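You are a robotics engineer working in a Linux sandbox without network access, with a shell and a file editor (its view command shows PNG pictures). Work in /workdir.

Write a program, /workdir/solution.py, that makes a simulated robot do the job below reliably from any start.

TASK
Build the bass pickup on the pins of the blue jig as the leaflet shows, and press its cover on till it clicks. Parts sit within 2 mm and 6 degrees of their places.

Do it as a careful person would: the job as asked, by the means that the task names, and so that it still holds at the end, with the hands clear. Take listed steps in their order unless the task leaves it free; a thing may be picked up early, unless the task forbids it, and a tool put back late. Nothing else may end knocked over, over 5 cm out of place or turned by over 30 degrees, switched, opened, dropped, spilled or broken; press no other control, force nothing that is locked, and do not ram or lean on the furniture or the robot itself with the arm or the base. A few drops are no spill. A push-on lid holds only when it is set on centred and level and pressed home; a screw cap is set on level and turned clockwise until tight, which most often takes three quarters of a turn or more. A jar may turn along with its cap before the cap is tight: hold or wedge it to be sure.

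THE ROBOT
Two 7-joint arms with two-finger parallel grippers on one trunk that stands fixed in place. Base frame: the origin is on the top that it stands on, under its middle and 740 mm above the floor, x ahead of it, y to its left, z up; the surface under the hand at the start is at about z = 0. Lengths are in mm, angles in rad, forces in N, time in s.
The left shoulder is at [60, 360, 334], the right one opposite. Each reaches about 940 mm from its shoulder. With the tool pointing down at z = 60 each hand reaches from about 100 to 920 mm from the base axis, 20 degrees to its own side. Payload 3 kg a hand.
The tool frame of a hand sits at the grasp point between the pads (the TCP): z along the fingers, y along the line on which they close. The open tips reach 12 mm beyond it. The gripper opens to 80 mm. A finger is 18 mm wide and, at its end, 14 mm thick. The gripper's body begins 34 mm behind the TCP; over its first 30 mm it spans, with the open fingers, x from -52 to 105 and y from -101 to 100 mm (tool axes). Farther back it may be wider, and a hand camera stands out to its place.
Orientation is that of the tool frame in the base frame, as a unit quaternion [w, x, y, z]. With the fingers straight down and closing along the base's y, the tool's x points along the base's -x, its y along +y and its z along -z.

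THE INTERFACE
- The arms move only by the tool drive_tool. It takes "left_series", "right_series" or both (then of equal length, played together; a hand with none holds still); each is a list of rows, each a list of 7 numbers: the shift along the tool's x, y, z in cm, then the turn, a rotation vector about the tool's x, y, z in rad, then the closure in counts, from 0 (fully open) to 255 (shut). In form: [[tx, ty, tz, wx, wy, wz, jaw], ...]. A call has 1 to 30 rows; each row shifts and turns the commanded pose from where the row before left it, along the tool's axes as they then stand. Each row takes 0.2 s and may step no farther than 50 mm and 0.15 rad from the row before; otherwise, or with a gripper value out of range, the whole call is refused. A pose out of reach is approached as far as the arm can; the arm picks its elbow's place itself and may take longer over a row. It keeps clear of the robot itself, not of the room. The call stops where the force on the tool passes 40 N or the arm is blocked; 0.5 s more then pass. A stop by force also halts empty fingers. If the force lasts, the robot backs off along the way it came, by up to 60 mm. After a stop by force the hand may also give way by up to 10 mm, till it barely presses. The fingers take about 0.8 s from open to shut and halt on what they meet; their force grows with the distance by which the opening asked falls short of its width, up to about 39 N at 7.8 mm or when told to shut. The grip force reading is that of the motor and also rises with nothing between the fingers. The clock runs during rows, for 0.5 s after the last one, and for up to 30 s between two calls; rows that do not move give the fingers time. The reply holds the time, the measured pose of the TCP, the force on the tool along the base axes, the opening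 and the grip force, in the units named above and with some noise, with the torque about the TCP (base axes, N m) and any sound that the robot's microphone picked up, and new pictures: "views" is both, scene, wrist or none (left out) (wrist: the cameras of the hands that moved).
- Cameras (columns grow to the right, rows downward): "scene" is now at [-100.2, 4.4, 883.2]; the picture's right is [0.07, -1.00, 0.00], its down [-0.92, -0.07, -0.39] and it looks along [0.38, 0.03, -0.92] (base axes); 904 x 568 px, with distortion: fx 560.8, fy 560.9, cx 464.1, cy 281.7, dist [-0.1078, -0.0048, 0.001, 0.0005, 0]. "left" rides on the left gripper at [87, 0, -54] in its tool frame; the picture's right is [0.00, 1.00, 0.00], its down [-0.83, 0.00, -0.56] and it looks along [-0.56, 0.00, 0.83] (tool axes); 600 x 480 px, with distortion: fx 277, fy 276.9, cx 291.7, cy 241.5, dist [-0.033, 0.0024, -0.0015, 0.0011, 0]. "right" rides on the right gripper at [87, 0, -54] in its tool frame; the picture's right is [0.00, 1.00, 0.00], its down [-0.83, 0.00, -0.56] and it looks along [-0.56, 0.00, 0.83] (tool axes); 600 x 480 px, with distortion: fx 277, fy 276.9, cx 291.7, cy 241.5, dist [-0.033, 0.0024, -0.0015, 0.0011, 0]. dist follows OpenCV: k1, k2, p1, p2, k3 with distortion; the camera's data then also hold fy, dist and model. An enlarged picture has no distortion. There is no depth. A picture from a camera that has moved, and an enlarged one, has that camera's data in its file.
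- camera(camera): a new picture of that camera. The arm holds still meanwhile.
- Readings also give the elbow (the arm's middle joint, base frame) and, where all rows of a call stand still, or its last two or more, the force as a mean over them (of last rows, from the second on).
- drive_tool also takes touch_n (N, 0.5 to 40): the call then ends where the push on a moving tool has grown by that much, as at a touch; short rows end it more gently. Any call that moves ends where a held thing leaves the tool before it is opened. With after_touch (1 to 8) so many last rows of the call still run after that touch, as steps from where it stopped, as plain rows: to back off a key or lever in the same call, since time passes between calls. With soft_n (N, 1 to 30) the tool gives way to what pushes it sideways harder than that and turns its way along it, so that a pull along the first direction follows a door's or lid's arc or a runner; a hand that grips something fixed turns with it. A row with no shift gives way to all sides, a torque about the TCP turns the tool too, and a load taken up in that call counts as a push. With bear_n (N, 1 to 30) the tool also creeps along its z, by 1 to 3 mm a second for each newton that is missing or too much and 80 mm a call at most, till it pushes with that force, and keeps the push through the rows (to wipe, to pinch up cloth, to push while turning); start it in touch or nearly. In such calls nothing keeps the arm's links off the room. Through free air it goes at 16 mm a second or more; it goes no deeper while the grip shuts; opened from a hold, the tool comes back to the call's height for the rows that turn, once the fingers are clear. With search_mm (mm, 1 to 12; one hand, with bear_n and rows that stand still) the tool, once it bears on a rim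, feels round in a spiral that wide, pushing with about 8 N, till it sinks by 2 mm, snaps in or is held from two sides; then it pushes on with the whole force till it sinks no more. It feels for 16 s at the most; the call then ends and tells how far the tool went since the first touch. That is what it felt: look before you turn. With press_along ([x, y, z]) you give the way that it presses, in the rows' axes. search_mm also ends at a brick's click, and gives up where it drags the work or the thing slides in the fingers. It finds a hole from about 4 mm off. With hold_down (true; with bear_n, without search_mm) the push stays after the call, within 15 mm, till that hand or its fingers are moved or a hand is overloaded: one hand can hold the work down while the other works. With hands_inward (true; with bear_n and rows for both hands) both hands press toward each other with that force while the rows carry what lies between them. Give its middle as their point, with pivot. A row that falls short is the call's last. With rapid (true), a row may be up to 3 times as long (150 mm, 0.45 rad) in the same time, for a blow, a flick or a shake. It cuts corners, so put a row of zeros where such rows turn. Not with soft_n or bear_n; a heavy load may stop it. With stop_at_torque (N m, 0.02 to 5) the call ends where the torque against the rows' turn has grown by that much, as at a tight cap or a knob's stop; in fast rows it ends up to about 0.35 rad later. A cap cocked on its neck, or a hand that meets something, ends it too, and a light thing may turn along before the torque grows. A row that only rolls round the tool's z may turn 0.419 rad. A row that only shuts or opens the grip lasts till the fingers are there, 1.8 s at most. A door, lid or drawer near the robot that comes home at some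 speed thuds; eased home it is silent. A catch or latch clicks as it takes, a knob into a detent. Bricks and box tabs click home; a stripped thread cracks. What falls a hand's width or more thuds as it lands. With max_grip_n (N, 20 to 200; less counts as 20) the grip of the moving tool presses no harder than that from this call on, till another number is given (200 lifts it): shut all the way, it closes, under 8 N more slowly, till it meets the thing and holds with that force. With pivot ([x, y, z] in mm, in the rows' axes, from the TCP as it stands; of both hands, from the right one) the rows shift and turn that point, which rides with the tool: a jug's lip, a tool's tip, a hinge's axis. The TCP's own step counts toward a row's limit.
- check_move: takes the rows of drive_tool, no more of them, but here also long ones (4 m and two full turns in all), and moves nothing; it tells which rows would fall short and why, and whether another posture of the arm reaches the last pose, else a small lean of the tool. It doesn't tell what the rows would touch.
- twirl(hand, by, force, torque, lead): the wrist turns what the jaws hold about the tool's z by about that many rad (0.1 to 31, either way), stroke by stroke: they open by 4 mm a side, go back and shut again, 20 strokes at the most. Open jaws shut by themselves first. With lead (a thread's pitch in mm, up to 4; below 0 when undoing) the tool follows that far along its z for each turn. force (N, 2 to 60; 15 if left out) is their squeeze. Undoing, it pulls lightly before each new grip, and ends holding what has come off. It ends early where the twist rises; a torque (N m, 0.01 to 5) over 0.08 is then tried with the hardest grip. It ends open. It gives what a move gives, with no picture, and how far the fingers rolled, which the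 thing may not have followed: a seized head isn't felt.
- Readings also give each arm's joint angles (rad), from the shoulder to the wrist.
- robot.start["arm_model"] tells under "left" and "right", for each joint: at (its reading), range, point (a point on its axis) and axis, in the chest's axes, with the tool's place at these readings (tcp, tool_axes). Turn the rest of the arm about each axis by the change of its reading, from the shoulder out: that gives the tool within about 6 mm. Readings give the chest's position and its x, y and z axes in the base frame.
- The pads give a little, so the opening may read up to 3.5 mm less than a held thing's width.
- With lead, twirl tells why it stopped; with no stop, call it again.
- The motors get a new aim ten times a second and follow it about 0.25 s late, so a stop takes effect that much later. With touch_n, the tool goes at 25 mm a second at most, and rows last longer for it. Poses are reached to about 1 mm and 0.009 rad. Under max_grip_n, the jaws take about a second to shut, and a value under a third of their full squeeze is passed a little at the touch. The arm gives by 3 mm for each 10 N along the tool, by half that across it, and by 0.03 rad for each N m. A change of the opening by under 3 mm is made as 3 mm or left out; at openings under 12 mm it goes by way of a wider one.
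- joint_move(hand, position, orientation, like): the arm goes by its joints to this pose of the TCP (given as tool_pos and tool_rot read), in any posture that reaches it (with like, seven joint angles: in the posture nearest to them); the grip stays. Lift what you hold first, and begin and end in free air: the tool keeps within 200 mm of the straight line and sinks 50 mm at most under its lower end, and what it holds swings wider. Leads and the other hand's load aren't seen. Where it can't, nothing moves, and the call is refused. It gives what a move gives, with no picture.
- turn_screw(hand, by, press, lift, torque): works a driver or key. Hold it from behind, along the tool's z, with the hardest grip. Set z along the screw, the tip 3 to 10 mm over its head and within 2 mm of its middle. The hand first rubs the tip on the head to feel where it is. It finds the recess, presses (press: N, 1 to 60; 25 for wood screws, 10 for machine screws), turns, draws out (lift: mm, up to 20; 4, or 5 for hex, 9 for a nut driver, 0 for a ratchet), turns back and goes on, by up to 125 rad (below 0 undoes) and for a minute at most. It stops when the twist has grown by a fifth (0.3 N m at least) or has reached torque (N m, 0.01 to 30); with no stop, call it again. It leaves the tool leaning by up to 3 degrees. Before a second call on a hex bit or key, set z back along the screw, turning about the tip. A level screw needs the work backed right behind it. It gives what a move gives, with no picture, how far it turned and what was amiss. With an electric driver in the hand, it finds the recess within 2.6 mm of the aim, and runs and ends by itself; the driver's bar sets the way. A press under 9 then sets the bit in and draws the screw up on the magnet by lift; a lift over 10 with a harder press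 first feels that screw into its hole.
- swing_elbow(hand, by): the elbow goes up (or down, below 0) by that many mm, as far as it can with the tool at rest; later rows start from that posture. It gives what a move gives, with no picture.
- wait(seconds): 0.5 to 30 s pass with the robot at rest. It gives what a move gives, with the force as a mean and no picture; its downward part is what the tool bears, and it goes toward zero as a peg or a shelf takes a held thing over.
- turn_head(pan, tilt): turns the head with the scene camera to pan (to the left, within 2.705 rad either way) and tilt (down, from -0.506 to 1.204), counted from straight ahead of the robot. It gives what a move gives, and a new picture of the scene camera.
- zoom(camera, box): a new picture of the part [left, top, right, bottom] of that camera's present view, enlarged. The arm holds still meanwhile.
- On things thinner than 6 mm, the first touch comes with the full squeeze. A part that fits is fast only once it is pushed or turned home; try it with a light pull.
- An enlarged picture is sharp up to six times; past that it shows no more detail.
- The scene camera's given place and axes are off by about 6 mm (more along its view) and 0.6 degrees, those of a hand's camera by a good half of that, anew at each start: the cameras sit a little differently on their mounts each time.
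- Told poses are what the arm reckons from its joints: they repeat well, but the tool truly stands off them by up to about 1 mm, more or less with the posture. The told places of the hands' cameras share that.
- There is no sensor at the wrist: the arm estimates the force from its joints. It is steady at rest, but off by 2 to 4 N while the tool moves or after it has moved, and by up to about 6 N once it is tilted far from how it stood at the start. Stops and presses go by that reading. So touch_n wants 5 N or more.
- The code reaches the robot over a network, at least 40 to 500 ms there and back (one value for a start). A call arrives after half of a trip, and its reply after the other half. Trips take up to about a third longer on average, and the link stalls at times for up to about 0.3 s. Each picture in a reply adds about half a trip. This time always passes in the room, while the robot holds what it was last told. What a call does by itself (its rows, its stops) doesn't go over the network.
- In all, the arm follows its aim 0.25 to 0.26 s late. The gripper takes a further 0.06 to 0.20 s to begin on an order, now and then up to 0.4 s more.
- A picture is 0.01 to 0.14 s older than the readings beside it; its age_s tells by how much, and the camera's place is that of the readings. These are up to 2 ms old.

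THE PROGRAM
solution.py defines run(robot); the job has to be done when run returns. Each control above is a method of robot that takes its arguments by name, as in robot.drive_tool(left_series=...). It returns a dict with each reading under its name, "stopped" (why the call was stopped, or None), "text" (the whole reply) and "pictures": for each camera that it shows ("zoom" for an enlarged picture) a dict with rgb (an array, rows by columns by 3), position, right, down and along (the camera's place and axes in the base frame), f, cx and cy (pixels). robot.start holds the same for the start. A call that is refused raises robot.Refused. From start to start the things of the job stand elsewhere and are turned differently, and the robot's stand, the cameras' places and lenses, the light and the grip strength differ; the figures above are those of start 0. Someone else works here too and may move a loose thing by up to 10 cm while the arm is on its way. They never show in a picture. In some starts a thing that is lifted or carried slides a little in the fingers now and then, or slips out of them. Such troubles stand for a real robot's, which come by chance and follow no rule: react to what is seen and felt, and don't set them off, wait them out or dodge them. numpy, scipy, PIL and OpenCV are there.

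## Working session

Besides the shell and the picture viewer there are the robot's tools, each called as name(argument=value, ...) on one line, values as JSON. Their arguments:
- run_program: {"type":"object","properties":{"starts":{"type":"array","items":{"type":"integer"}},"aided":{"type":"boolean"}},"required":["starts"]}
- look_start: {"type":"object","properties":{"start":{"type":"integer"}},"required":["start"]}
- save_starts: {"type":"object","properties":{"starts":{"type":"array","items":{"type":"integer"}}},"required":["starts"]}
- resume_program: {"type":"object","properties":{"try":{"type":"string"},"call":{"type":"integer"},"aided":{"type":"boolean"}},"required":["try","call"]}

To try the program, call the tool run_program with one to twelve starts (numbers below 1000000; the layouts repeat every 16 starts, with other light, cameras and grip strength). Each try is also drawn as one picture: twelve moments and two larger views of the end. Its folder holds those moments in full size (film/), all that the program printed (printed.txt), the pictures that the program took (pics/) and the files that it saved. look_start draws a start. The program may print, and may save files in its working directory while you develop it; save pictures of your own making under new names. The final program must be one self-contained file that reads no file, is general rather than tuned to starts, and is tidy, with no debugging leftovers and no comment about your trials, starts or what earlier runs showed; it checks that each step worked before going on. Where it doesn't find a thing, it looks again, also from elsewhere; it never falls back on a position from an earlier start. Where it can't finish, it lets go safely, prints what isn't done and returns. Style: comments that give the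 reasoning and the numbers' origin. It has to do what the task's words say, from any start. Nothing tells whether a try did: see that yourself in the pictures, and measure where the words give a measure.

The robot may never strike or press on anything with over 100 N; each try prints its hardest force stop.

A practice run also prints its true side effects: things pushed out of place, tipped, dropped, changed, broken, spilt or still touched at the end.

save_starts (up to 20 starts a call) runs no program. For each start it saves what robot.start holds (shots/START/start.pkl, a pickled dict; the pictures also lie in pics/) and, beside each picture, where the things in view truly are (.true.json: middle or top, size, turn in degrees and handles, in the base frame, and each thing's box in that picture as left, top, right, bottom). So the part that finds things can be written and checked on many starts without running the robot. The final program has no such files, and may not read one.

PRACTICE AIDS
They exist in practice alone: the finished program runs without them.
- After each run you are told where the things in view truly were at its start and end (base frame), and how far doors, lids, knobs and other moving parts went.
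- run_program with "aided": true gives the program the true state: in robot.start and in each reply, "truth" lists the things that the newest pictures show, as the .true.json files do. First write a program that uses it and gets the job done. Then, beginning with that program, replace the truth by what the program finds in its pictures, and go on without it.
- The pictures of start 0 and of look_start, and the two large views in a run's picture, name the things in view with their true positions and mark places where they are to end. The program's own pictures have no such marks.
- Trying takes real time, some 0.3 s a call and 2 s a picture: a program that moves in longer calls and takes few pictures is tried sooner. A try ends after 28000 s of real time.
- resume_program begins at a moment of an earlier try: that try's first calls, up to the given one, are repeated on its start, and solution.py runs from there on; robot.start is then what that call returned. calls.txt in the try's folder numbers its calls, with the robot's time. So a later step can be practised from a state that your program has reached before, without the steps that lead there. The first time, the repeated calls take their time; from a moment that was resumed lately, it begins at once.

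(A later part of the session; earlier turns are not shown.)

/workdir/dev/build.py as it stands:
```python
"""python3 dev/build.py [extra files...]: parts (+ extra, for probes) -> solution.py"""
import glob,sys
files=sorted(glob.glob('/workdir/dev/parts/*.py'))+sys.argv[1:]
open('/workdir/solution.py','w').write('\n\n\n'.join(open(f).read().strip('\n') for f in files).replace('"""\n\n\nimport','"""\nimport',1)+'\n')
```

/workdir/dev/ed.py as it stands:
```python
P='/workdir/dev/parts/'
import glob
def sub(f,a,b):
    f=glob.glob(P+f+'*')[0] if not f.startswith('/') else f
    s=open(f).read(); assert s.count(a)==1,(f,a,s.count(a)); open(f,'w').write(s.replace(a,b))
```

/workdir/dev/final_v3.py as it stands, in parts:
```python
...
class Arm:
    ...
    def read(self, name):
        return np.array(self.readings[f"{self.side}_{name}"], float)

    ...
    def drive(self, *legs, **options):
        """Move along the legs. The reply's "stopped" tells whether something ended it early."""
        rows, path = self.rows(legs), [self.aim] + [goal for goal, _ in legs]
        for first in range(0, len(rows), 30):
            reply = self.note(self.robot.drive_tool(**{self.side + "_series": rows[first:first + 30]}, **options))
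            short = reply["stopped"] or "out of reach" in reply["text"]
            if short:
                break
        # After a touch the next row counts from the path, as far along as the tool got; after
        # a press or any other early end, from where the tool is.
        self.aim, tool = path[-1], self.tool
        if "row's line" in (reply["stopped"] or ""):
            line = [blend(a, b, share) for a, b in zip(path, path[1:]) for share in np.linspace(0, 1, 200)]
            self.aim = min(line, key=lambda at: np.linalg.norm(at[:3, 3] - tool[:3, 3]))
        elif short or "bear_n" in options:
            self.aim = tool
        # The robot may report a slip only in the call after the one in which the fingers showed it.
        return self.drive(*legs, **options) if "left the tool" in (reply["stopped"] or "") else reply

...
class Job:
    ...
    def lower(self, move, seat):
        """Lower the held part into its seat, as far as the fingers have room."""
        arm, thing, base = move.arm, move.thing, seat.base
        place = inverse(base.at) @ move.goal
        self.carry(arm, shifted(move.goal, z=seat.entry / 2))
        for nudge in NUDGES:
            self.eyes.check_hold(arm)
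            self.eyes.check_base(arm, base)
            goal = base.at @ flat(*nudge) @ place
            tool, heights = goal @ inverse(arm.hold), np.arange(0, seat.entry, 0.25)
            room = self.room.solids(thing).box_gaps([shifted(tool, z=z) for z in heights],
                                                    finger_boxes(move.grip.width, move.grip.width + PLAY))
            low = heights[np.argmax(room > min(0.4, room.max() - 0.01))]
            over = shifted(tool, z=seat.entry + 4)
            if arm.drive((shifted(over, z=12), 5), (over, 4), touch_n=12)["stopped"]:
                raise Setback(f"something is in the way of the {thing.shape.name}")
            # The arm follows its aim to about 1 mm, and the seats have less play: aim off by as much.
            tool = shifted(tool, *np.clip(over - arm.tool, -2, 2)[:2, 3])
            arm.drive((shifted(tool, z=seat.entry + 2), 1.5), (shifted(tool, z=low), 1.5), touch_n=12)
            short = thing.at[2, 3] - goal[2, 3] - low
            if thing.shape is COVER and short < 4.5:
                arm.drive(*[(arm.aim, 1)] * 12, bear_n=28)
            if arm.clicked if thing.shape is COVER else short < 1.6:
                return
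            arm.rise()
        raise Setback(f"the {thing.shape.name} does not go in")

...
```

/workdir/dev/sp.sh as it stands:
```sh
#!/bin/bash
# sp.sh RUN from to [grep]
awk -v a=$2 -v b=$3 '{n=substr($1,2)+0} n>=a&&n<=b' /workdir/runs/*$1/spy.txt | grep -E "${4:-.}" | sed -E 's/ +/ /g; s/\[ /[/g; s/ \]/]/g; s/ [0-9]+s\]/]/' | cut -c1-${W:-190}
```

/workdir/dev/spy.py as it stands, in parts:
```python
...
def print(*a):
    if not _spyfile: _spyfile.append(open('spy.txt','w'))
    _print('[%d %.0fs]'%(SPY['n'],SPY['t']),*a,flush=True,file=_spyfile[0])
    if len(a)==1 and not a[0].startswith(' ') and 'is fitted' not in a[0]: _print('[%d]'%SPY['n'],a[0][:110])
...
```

```bash
cd /workdir; tail -36 runs/058_start220/calls.txt | tr '\n' ';'; echo; ls runs/058_start220/pics | sort -n | tail -12 | tr '\n' ' '; W=250 dev/sp.sh 052_start108 0 2000 | grep -B8 -A6 "snap" | cut -c1-200
```

```text
592 1055.1 s joint_move;593 1056.3 s wait;594 1057.8 s drive_tool;595 1058.0 s check_move;596 1060.7 s drive_tool;597 1062.2 s drive_tool;598 1064.1 s drive_tool;599 1067.1 s joint_move;600 1069.9 s joint_move;601 1071.0 s joint_move;602 1072.2 s wait;603 1072.5 s zoom;604 1073.1 s zoom;605 1075.4 s drive_tool;606 1080.7 s drive_tool;607 1083.9 s drive_tool;608 1086.1 s drive_tool;609 1087.5 s drive_tool;610 1089.2 s drive_tool;611 1091.9 s joint_move;612 1094.3 s joint_move;613 1096.4 s joint_move;614 1097.7 s wait;615 1099.5 s drive_tool;616 1101.3 s drive_tool;617 1104.5 s joint_move;618 1106.1 s joint_move;619 1107.9 s joint_move;620 1109.2 s wait;621 1109.5 s zoom;622 1110.1 s zoom;623 1112.1 s drive_tool;624 1114.2 s joint_move;625 1116.7 s joint_move;626 1118.4 s joint_move;627 1119.7 s wait;
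645_zoom.json 645_zoom.png 648_zoom.json 648_zoom.png 660_zoom.json 660_zoom.png 661_zoom.json 661_zoom.png 679_zoom.json 679_zoom.png 680_zoom.json 680_zoom.png [974] PLAN cover [416. -78.] seat left lean 0 yaw -41 open 65.2 cost 0.4 to [340. -309.] q [0.88 0.51 0.01 2.15 -0. 0.48 0.18] 0.2s
[977] drive {'touch_n': 8} off [0.08 -0. 0.4 -0.08 0.1 -0.1] F [1.6 0.1 -1.1] T [0.02 0.26 0.12] z 19.8
[978] took cover w 56.5 hold [-0.19 0.04 19.6 -179.92 -0.1 0.1]
[979] route left [0.88 0.51 0.01 2.15 -0.01 0.48 0.18] -> [1.16 0.78 0.01 1.44 0. 0.93 -0.41] [1.16 0.83 0.01 1.43 -0. 0.88 -0.41]
[983] fit check_hold cover pic 983 sup 0.80 d [0.17 -0.03 -0.01 -0.12 -0.19 0.12] at [339.32 -308.4 75.39 0.38 -0.15 89.57]
[984] fit check_base baseplate pic 984 sup 0.93 d [0.18 -0.36 0.18 0.01 0.08 0.23] at [339.95 -307.48 20.21 0.01 0.08 89.67]
[985] drive {'touch_n': 12} off [0.4 0.1 -0.08 0.03 0.09 -0.02] F [2.2 -0.2 -1.1] T [-0.04 0.18 0.11] z 72.8
[986] drive {'touch_n': 12} off [-0.11 0.7 -1.48 0.11 0.17 -0.02] F [-0.3 0.6 0.1] T [0.04 0.09 0.1] z 43.2
[987] drive_tool left heard: snap F [-5.3, 15.7, 27.3] w 56.5
[987] drive {'bear_n': 28} off [0.1 0.5 0.12 0.11 0.17 -0.02] F [-5.3 15.7 27.3] T [0.39 0.36 0.18] z 41.6
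[989] the cover is fitted
[990] route left [1.14 0.88 0.05 1.43 -0.05 0.83 -0.38] -> [1.19 0.77 0. 1.48 -0. 0.9 1.19] [1.19 0.83 0. 1.47 0. 0.84 1.19]
[994] fit check_base baseplate pic 994 sup 1.00 d [0.41 -0.34 0.06 -0.03 0. 0.01] at [340.29 -308.08 20.26 -0.03 0. 89.68]
[995] fit check_seat cover pic 995 sup 0.80 d [0.15 0.13 0.09 -0.07 0.14 -0.09] at [340.16 -307.92 22.25 -0.09 0.15 89.59]
[995] SEAT cover True [0.15 0.13 0.09 -0.07 0.14 -0.09]
```

View /workdir/runs/058_start220/film.png

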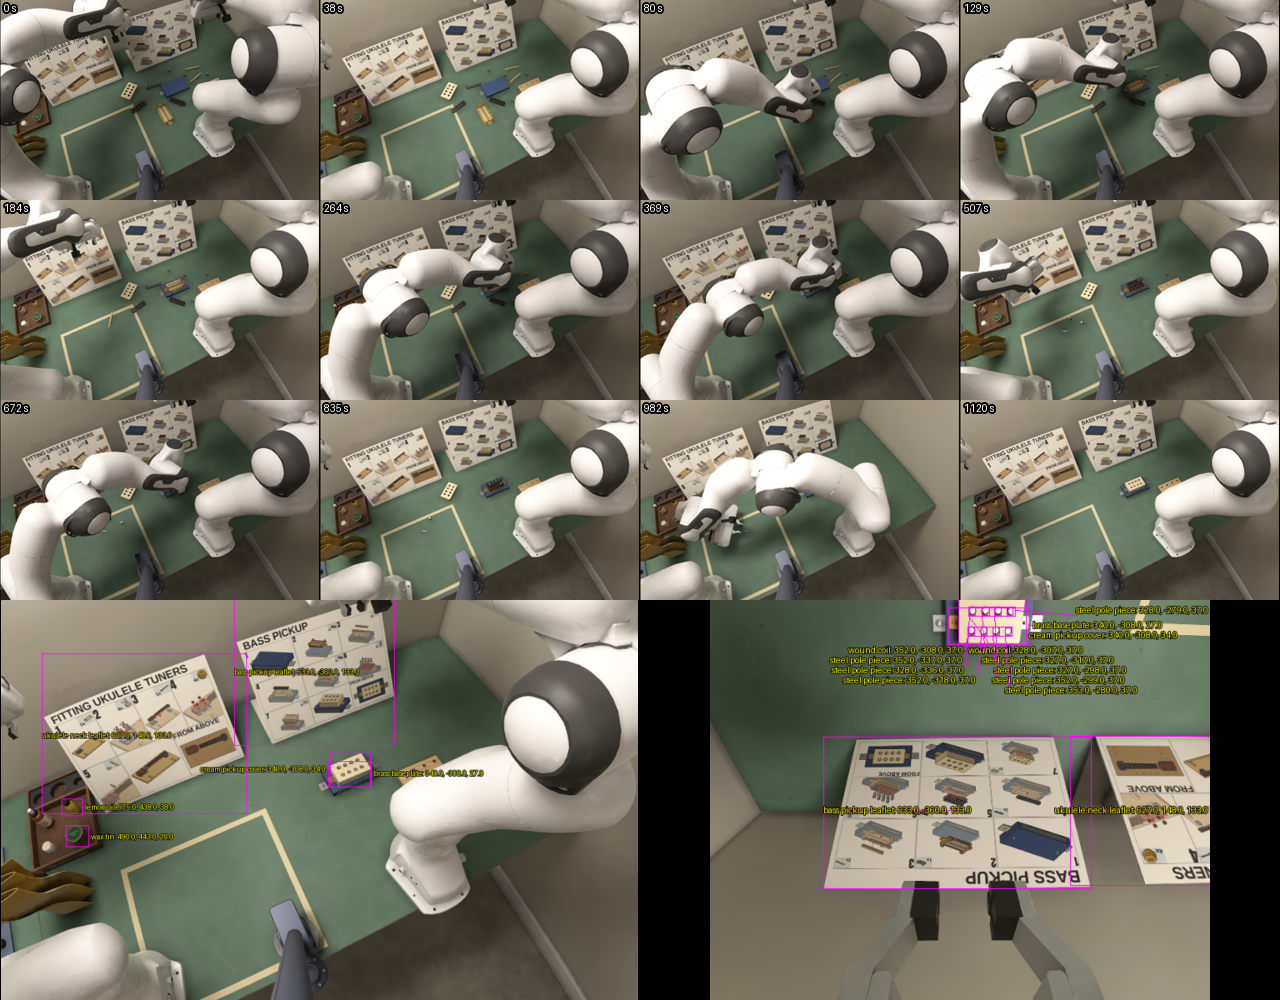

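```bash
cd /workdir; cmp solution.py dev/final_v3.py && cat > solution.py <<'E'
import numpy as np
def show(tag,r):
    print(tag,r['left_tool_pos'],r['left_tool_rot'],'F',r['left_force'],'T',r['left_ft_torque'],'w',r['left_gripper_width'],r['left_finger_force'],'q',r['left_joint angles'],r.get('stopped'),[l for l in r.get('text','').split('\n') if l.startswith('heard')])
    for t in r.get('truth',[]):
        if 'cover' in t['name'] or 'basepl' in t['name']: print('    ',t['name'],t['centre'],t['yaw'],t['tilt'])
def run(robot):
    show('start',robot.start)
    r=robot.drive_tool(left_series=[[0,0,0,0,0,0,255]]*12,bear_n=28); show('bear',r)
    jaw=round(255*(1-62.6/80))
    r=robot.drive_tool(left_series=[[0,0,0,0,0,0,jaw]]*2); show('open',r)
    r=robot.drive_tool(left_series=[[0,0,-.3,0,0,0,jaw]]*2+[[0,0,-1.133,0,0,0,jaw]]*3,views='both'); show('rise',r)
    r=robot.drive_tool(left_series=[[0,0,-.3,0,0,0,jaw]]*2+[[0,0,-1.133,0,0,0,jaw]]*3); show('rise2',r)
E
```

```text
(no output)
```

resume_program(try="058_start220", call=606, aided=true)

```text
start 220: the program ran to its end; ended at 1090 s after 4 calls; force stops 1, the hardest at 40 N; side effects: none; picture: runs/059_start220/film.png
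truly, at the start (base frame, mm): brass baseplate middle [221.0, -189.0, 7.0], turned 3.0 degrees; ceramic bar magnet middle [402.0, -206.0, 4.0], turned 84.0 degrees; maple spacer middle [347.0, -447.0, 4.0], turned -72.0 degrees; wound coil middle [318.0, -79.0, 7.0], turned -75.0 degrees; maple spacer middle [416.0, -462.0, 4.0], turned -101.0 degrees; wound coil middle [255.0, -278.0, 7.0], turned 43.0 degrees; steel pole piece middle [455.0, -326.0, 12.0], turned 6.0 degrees; steel pole piece middle [386.0, -394.0, 12.0], turned 114.0 degrees; steel pole piece middle [426.0, -169.0, 5.0], turned -96.0 degrees; steel pole piece middle [334.0, -515.0, 12.0], turned -111.0 degrees; cream pickup cover middle [423.0, -69.0, 12.0], turned 132.0 degrees; ukulele neck leaflet middle [627.0, 148.0, 133.0], turned -90.0 degrees; bass pickup leaflet middle [633.0, -360.0, 133.0], turned -89.0 degrees; pole block middle [252.0, -492.0, 7.0], turned -90.0 degrees
truly, at the end (base frame, mm): brass baseplate middle [340.0, -308.0, 27.0], turned 90.0 degrees; wound coil middle [328.0, -307.0, 37.0], turned -90.0 degrees; wound coil middle [352.0, -308.0, 37.0], turned 90.0 degrees; steel pole piece middle [327.0, -317.0, 37.0], turned 103.0 degrees; steel pole piece middle [352.0, -337.0, 37.0], turned -16.0 degrees; steel pole piece middle [327.0, -298.0, 37.0], turned -124.0 degrees; steel pole piece middle [328.0, -336.0, 37.0], turned -170.0 degrees; steel pole piece middle [328.0, -279.0, 37.0], turned 176.0 degrees; steel pole piece middle [352.0, -299.0, 37.0], turned -116.0 degrees; steel pole piece middle [353.0, -280.0, 37.0], turned -101.0 degrees; steel pole piece middle [352.0, -318.0, 37.0], turned -168.0 degrees; cream pickup cover middle [340.0, -308.0,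 34.0], turned -90.0 degrees; pole block middle [252.0, -492.0, 7.0], turned -90.0 degrees; bass pickup leaflet middle [633.0, -360.0, 133.0], turned -89.0 degrees
start [340.3, -307.5, 43.1] [0.001, 0.709, 0.705, 0.0] F [-0.8, -0.2, 3.8] T [0.2, -0.1, -0.06] w 56.7 33.0 q [1.147, 0.927, 0.033, 1.412, -0.038, 0.799, -0.382] None []
     brass baseplate [340.0, -308.0, 27.0] 90.0 0
     cream pickup cover [340.0, -308.0, 35.0] -90.0 0
bear [340.5, -307.3, 41.8] [0.001, 0.709, 0.705, -0.001] F [-5.8, 13.3, 27.5] T [0.46, 0.05, -0.03] w 56.7 33.0 q [1.145, 0.93, 0.035, 1.41, -0.038, 0.799, -0.382] None ['heard: snap']
     brass baseplate [340.0, -308.0, 27.0] 90.0 0
     cream pickup cover [340.0, -308.0, 34.0] -90.0 0
open [340.2, -307.0, 41.7] [0.001, 0.709, 0.705, -0.001] F [-0.6, 0.0, 0.5] T [0.11, -0.11, 0.02] w 62.7 0.1 q [1.143, 0.929, 0.037, 1.414, -0.04, 0.798, -0.38] None []
     brass baseplate [340.0, -308.0, 27.0] 90.0 0
     cream pickup cover [340.0, -308.0, 34.0] -90.0 0
rise [340.4, -307.0, 32.4] [0.001, 0.709, 0.705, -0.001] F [0.9, 1.4, 2.1] T [-0.15, 0.03, 0.08] w 62.6 0.0 q [1.143, 0.948, 0.037, 1.407, -0.042, 0.785, -0.38] stopped in row 3 (left hand): the force on the tool passed its limit at 40 N (the readings are from after the stop); the commanded pose is now the measured one []
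     brass baseplate [340.0, -308.0, 27.0] 90.0 0
     cream pickup cover [340.0, -308.0, 34.0] -90.0 0
rise2 [340.2, -306.6, 72.6] [0.001, 0.709, 0.705, 0.0] F [0.4, 1.9, -1.0] T [-0.01, 0.04, 0.04] w 62.7 0.1 q [1.138, 0.867, 0.044, 1.44, -0.044, 0.833, -0.379] None []
     brass baseplate [340.0, -308.0, 27.0] 90.0 0
     cream pickup cover [340.0, -308.0, 34.0] -90.0 0
```

```bash
cd /workdir; cp solution.py dev/p_rise.py; cp dev/final_v3.py solution.py
```

```text
(no output)
```

```bash
cd /workdir; cat > solution.py <<'E'
import numpy as np
def show(tag,r):
    print(tag,r['time'],r['left_tool_pos'],'F',r['left_force'],'T',r['left_ft_torque'],'w',r['left_gripper_width'],r['left_finger_force'],(r.get('stopped') or '')[:60],[l for l in r.get('text','').split('\n') if l.startswith('heard')])
def run(robot):
    r=robot.drive_tool(left_series=[[0,0,0,0,0,0,255]]*12,bear_n=28); show('bear',r); print(r['text'][:400])
    jaw=round(255*(1-62.6/80))
    r=robot.drive_tool(left_series=[[0,0,0,0,0,0,jaw]]*2); show('open',r)
    for i in range(5):
        r=robot.drive_tool(left_series=[[0,0,-.15,0,0,0,jaw]]); show('step',r)
    r=robot.drive_tool(left_series=[[0,0,-.3,0,0,0,jaw]]*2+[[0,0,-1.133,0,0,0,jaw]]*3); show('rise',r)
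E
```

```text
(no output)
```

resume_program(try="058_start220", call=606)

```text
start 220: the program ran to its end; ended at 1093 s after 8 calls; force stops 0; side effects: none; picture: runs/060_start220/film.png
truly, at the start (base frame, mm): brass baseplate middle [221.0, -189.0, 7.0], turned 3.0 degrees; ceramic bar magnet middle [402.0, -206.0, 4.0], turned 84.0 degrees; maple spacer middle [347.0, -447.0, 4.0], turned -72.0 degrees; wound coil middle [318.0, -79.0, 7.0], turned -75.0 degrees; maple spacer middle [416.0, -462.0, 4.0], turned -101.0 degrees; wound coil middle [255.0, -278.0, 7.0], turned 43.0 degrees; steel pole piece middle [455.0, -326.0, 12.0], turned 6.0 degrees; steel pole piece middle [386.0, -394.0, 12.0], turned 114.0 degrees; steel pole piece middle [426.0, -169.0, 5.0], turned -96.0 degrees; steel pole piece middle [334.0, -515.0, 12.0], turned -111.0 degrees; cream pickup cover middle [423.0, -69.0, 12.0], turned 132.0 degrees; ukulele neck leaflet middle [627.0, 148.0, 133.0], turned -90.0 degrees; bass pickup leaflet middle [633.0, -360.0, 133.0], turned -89.0 degrees; pole block middle [252.0, -492.0, 7.0], turned -90.0 degrees
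truly, at the end (base frame, mm): brass baseplate middle [340.0, -308.0, 27.0], turned 90.0 degrees; ceramic bar magnet middle [340.0, -308.0, 26.0], turned 90.0 degrees; wound coil middle [328.0, -307.0, 37.0], turned -90.0 degrees; maple spacer middle [361.0, -307.0, 26.0], turned -90.0 degrees; wound coil middle [352.0, -308.0, 37.0], turned 90.0 degrees; steel pole piece middle [327.0, -317.0, 37.0], turned 103.0 degrees; steel pole piece middle [352.0, -337.0, 37.0], turned -16.0 degrees; steel pole piece middle [328.0, -336.0, 37.0], turned -170.0 degrees; steel pole piece middle [352.0, -318.0, 37.0], turned -168.0 degrees; cream pickup cover middle [340.0, -308.0, 34.0], turned -90.0 degrees; pole block middle [252.0, -492.0, 7.0], turned -90.0 degrees; bass pickup leaflet middle [633.0, -360.0, 133.0], turned -89.0 degrees
bear 1083.8 [340.5, -307.3, 41.8] F [-5.8, 13.3, 27.5] T [0.46, 0.05, -0.03] w 56.7 33.0  ['heard: snap']
time: 1083.8
left_tool_pos: [340.5, -307.3, 41.8]
left_tool_rot: [0.001, 0.709, 0.705, -0.001]
left_force: [-5.8, 13.3, 27.5]
left_mean force: [-5.42, 12.05, 25.38]
left_ft_torque: [0.46, 0.05, -0.03]
left_gripper_width: 56.7
left_finger_force: 33.0
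left_joint angles: [1.145, 0.93, 0.035, 1.41, -0.038, 0.799, -0.382]
left_elbow: [181.9, 83.0, 456.9]
right_tool_pos: [461.6, -359.6, 437.1]
right_too
open 1086.1 [340.2, -307.0, 41.7] F [-0.6, 0.0, 0.5] T [0.11, -0.11, 0.02] w 62.7 0.1  []
step 1087.2 [340.7, -307.5, 32.4] F [0.7, 4.8, 7.9] T [-0.11, 0.24, -0.01] w 62.7 0.2  []
step 1088.2 [341.0, -307.7, 32.4] F [0.7, 3.5, 6.4] T [-0.14, 0.17, 0.05] w 62.7 0.4  []
step 1089.2 [340.1, -307.1, 32.6] F [0.7, 1.6, 2.6] T [-0.07, -0.01, -0.02] w 62.7 0.1  []
step 1090.2 [340.1, -307.3, 34.5] F [0.5, 1.0, 1.6] T [0.0, 0.04, 0.0] w 62.7 0.0  []
step 1091.2 [340.2, -307.4, 36.4] F [-0.2, 2.1, -1.5] T [-0.18, 0.07, 0.0] w 62.7 0.1  []
rise 1093.0 [340.7, -307.1, 76.4] F [-0.6, 2.0, -1.7] T [-0.03, -0.04, 0.05] w 62.7 0.1  []
```

```bash
cd /workdir; cp solution.py dev/p_rise.py; cp dev/final_v3.py solution.py; ls runs/059_start220/pics runs/059_start220/film
```

```text
runs/059_start220/film:
00_0s.png
01_38s.png
02_80s.png
03_129s.png
04_184s.png
05_264s.png
06_369s.png
07_507s.png
08_672s.png
09_835s.png
10_982s.png
11_1090s.png

runs/059_start220/pics:
667_left.json
667_left.png
667_scene.json
667_scene.png
```

```bash
cd /workdir; cat > solution.py <<'E'
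import numpy as np
def show(tag,r):
    print(tag,r['time'],r['left_tool_pos'],'F',r['left_force'],'w',r['left_gripper_width'],(r.get('stopped') or '')[:60],[l for l in r.get('text','').split('\n') if l.startswith('heard')])
def run(robot):
    r=robot.drive_tool(left_series=[[0,0,0,0,0,0,255]]*12,bear_n=28); show('bear',r)
    r=robot.drive_tool(left_series=[[0,0,0,0,0,0,255]]*12,bear_n=5); show('ease',r)
    jaw=round(255*(1-62.6/80))
    r=robot.drive_tool(left_series=[[0,0,0,0,0,0,jaw]]*2); show('open',r)
    for i in range(3):
        r=robot.drive_tool(left_series=[[0,0,-.15,0,0,0,jaw]]); show('step',r)
    r=robot.drive_tool(left_series=[[0,0,-.3,0,0,0,jaw]]*2+[[0,0,-1.133,0,0,0,jaw]]*3); show('rise',r)
E
```

```text
(no output)
```

resume_program(try="058_start220", call=606)

```text
start 220: the program ran to its end; ended at 1093 s after 7 calls; force stops 0; side effects: none; picture: runs/061_start220/film.png
truly, at the start (base frame, mm): brass baseplate middle [221.0, -189.0, 7.0], turned 3.0 degrees; ceramic bar magnet middle [402.0, -206.0, 4.0], turned 84.0 degrees; maple spacer middle [347.0, -447.0, 4.0], turned -72.0 degrees; wound coil middle [318.0, -79.0, 7.0], turned -75.0 degrees; maple spacer middle [416.0, -462.0, 4.0], turned -101.0 degrees; wound coil middle [255.0, -278.0, 7.0], turned 43.0 degrees; steel pole piece middle [455.0, -326.0, 12.0], turned 6.0 degrees; steel pole piece middle [386.0, -394.0, 12.0], turned 114.0 degrees; steel pole piece middle [426.0, -169.0, 5.0], turned -96.0 degrees; steel pole piece middle [334.0, -515.0, 12.0], turned -111.0 degrees; cream pickup cover middle [423.0, -69.0, 12.0], turned 132.0 degrees; ukulele neck leaflet middle [627.0, 148.0, 133.0], turned -90.0 degrees; bass pickup leaflet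 middle [633.0, -360.0, 133.0], turned -89.0 degrees; pole block middle [252.0, -492.0, 7.0], turned -90.0 degrees
truly, at the end (base frame, mm): brass baseplate middle [340.0, -308.0, 27.0], turned 90.0 degrees; ceramic bar magnet middle [341.0, -308.0, 26.0], turned 90.0 degrees; wound coil middle [328.0, -307.0, 37.0], turned -90.0 degrees; maple spacer middle [362.0, -308.0, 26.0], turned -90.0 degrees; wound coil middle [353.0, -309.0, 37.0], turned 90.0 degrees; steel pole piece middle [328.0, -317.0, 37.0], turned 103.0 degrees; steel pole piece middle [352.0, -337.0, 37.0], turned -16.0 degrees; steel pole piece middle [328.0, -336.0, 37.0], turned -170.0 degrees; steel pole piece middle [353.0, -318.0, 37.0], turned -168.0 degrees; cream pickup cover middle [340.0, -308.0, 34.0], turned -90.0 degrees; pole block middle [252.0, -492.0, 7.0], turned -90.0 degrees; bass pickup leaflet middle [633.0, -360.0, 133.0], turned -89.0 degrees
bear 1083.8 [340.5, -307.3, 41.8] F [-5.8, 13.3, 27.5] w 56.7  ['heard: snap']
ease 1087.0 [340.4, -307.3, 41.8] F [-0.3, -0.1, 4.2] w 56.7  []
open 1088.4 [340.7, -307.4, 40.7] F [-0.5, 0.4, 1.1] w 62.7  []
step 1089.4 [340.6, -307.3, 41.9] F [0.8, 1.7, 0.0] w 62.7  []
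step 1090.4 [340.5, -307.2, 43.0] F [0.1, 1.6, 0.1] w 62.7  []
step 1091.6 [340.7, -307.4, 45.2] F [0.1, 1.4, -2.8] w 62.7  []
rise 1093.4 [340.6, -307.0, 84.9] F [1.7, 1.7, -0.2] w 62.7  []
```

```bash
cd /workdir; cp solution.py dev/p_rise.py; cp dev/final_v3.py solution.py
```

```text
(no output)
```

```bash
cd /workdir; python3 - <<'E'
exec(open('/workdir/dev/ed.py').read())
sub('80',"""                arm.drive(*[(arm.aim, 1)] * 12, bear_n=28)
""","""                # Press, then ease off. The commanded pose stays as deep as the arm gave (about 13 mm
                # at 28 N), so the opened fingers would otherwise spring down onto the jig.
                for push in (28, 5):
                    arm.drive(*[(arm.aim, 1)] * 12, bear_n=push)
""")
sub('60',"""        # a press or any other early end, from where the tool is.
""","""        # a light press or any other early end, from about where the tool is.
""")
E
python3 dev/build.py; python3 -c "import ast; ast.parse(open('solution.py').read())"; diff dev/final_v3.py solution.py; awk 'length($0)>116' solution.py; cp solution.py dev/final_v4.py
```

```text
937c937
<         # a press or any other early end, from where the tool is.
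---
>         # a light press or any other early end, from about where the tool is.
1920c1920,1923
<                 arm.drive(*[(arm.aim, 1)] * 12, bear_n=28)
---
>                 # Press, then ease off. The commanded pose stays as deep as the arm gave (about 13 mm
>                 # at 28 N), so the opened fingers would otherwise spring down onto the jig.
>                 for push in (28, 5):
>                     arm.drive(*[(arm.aim, 1)] * 12, bear_n=push)
```

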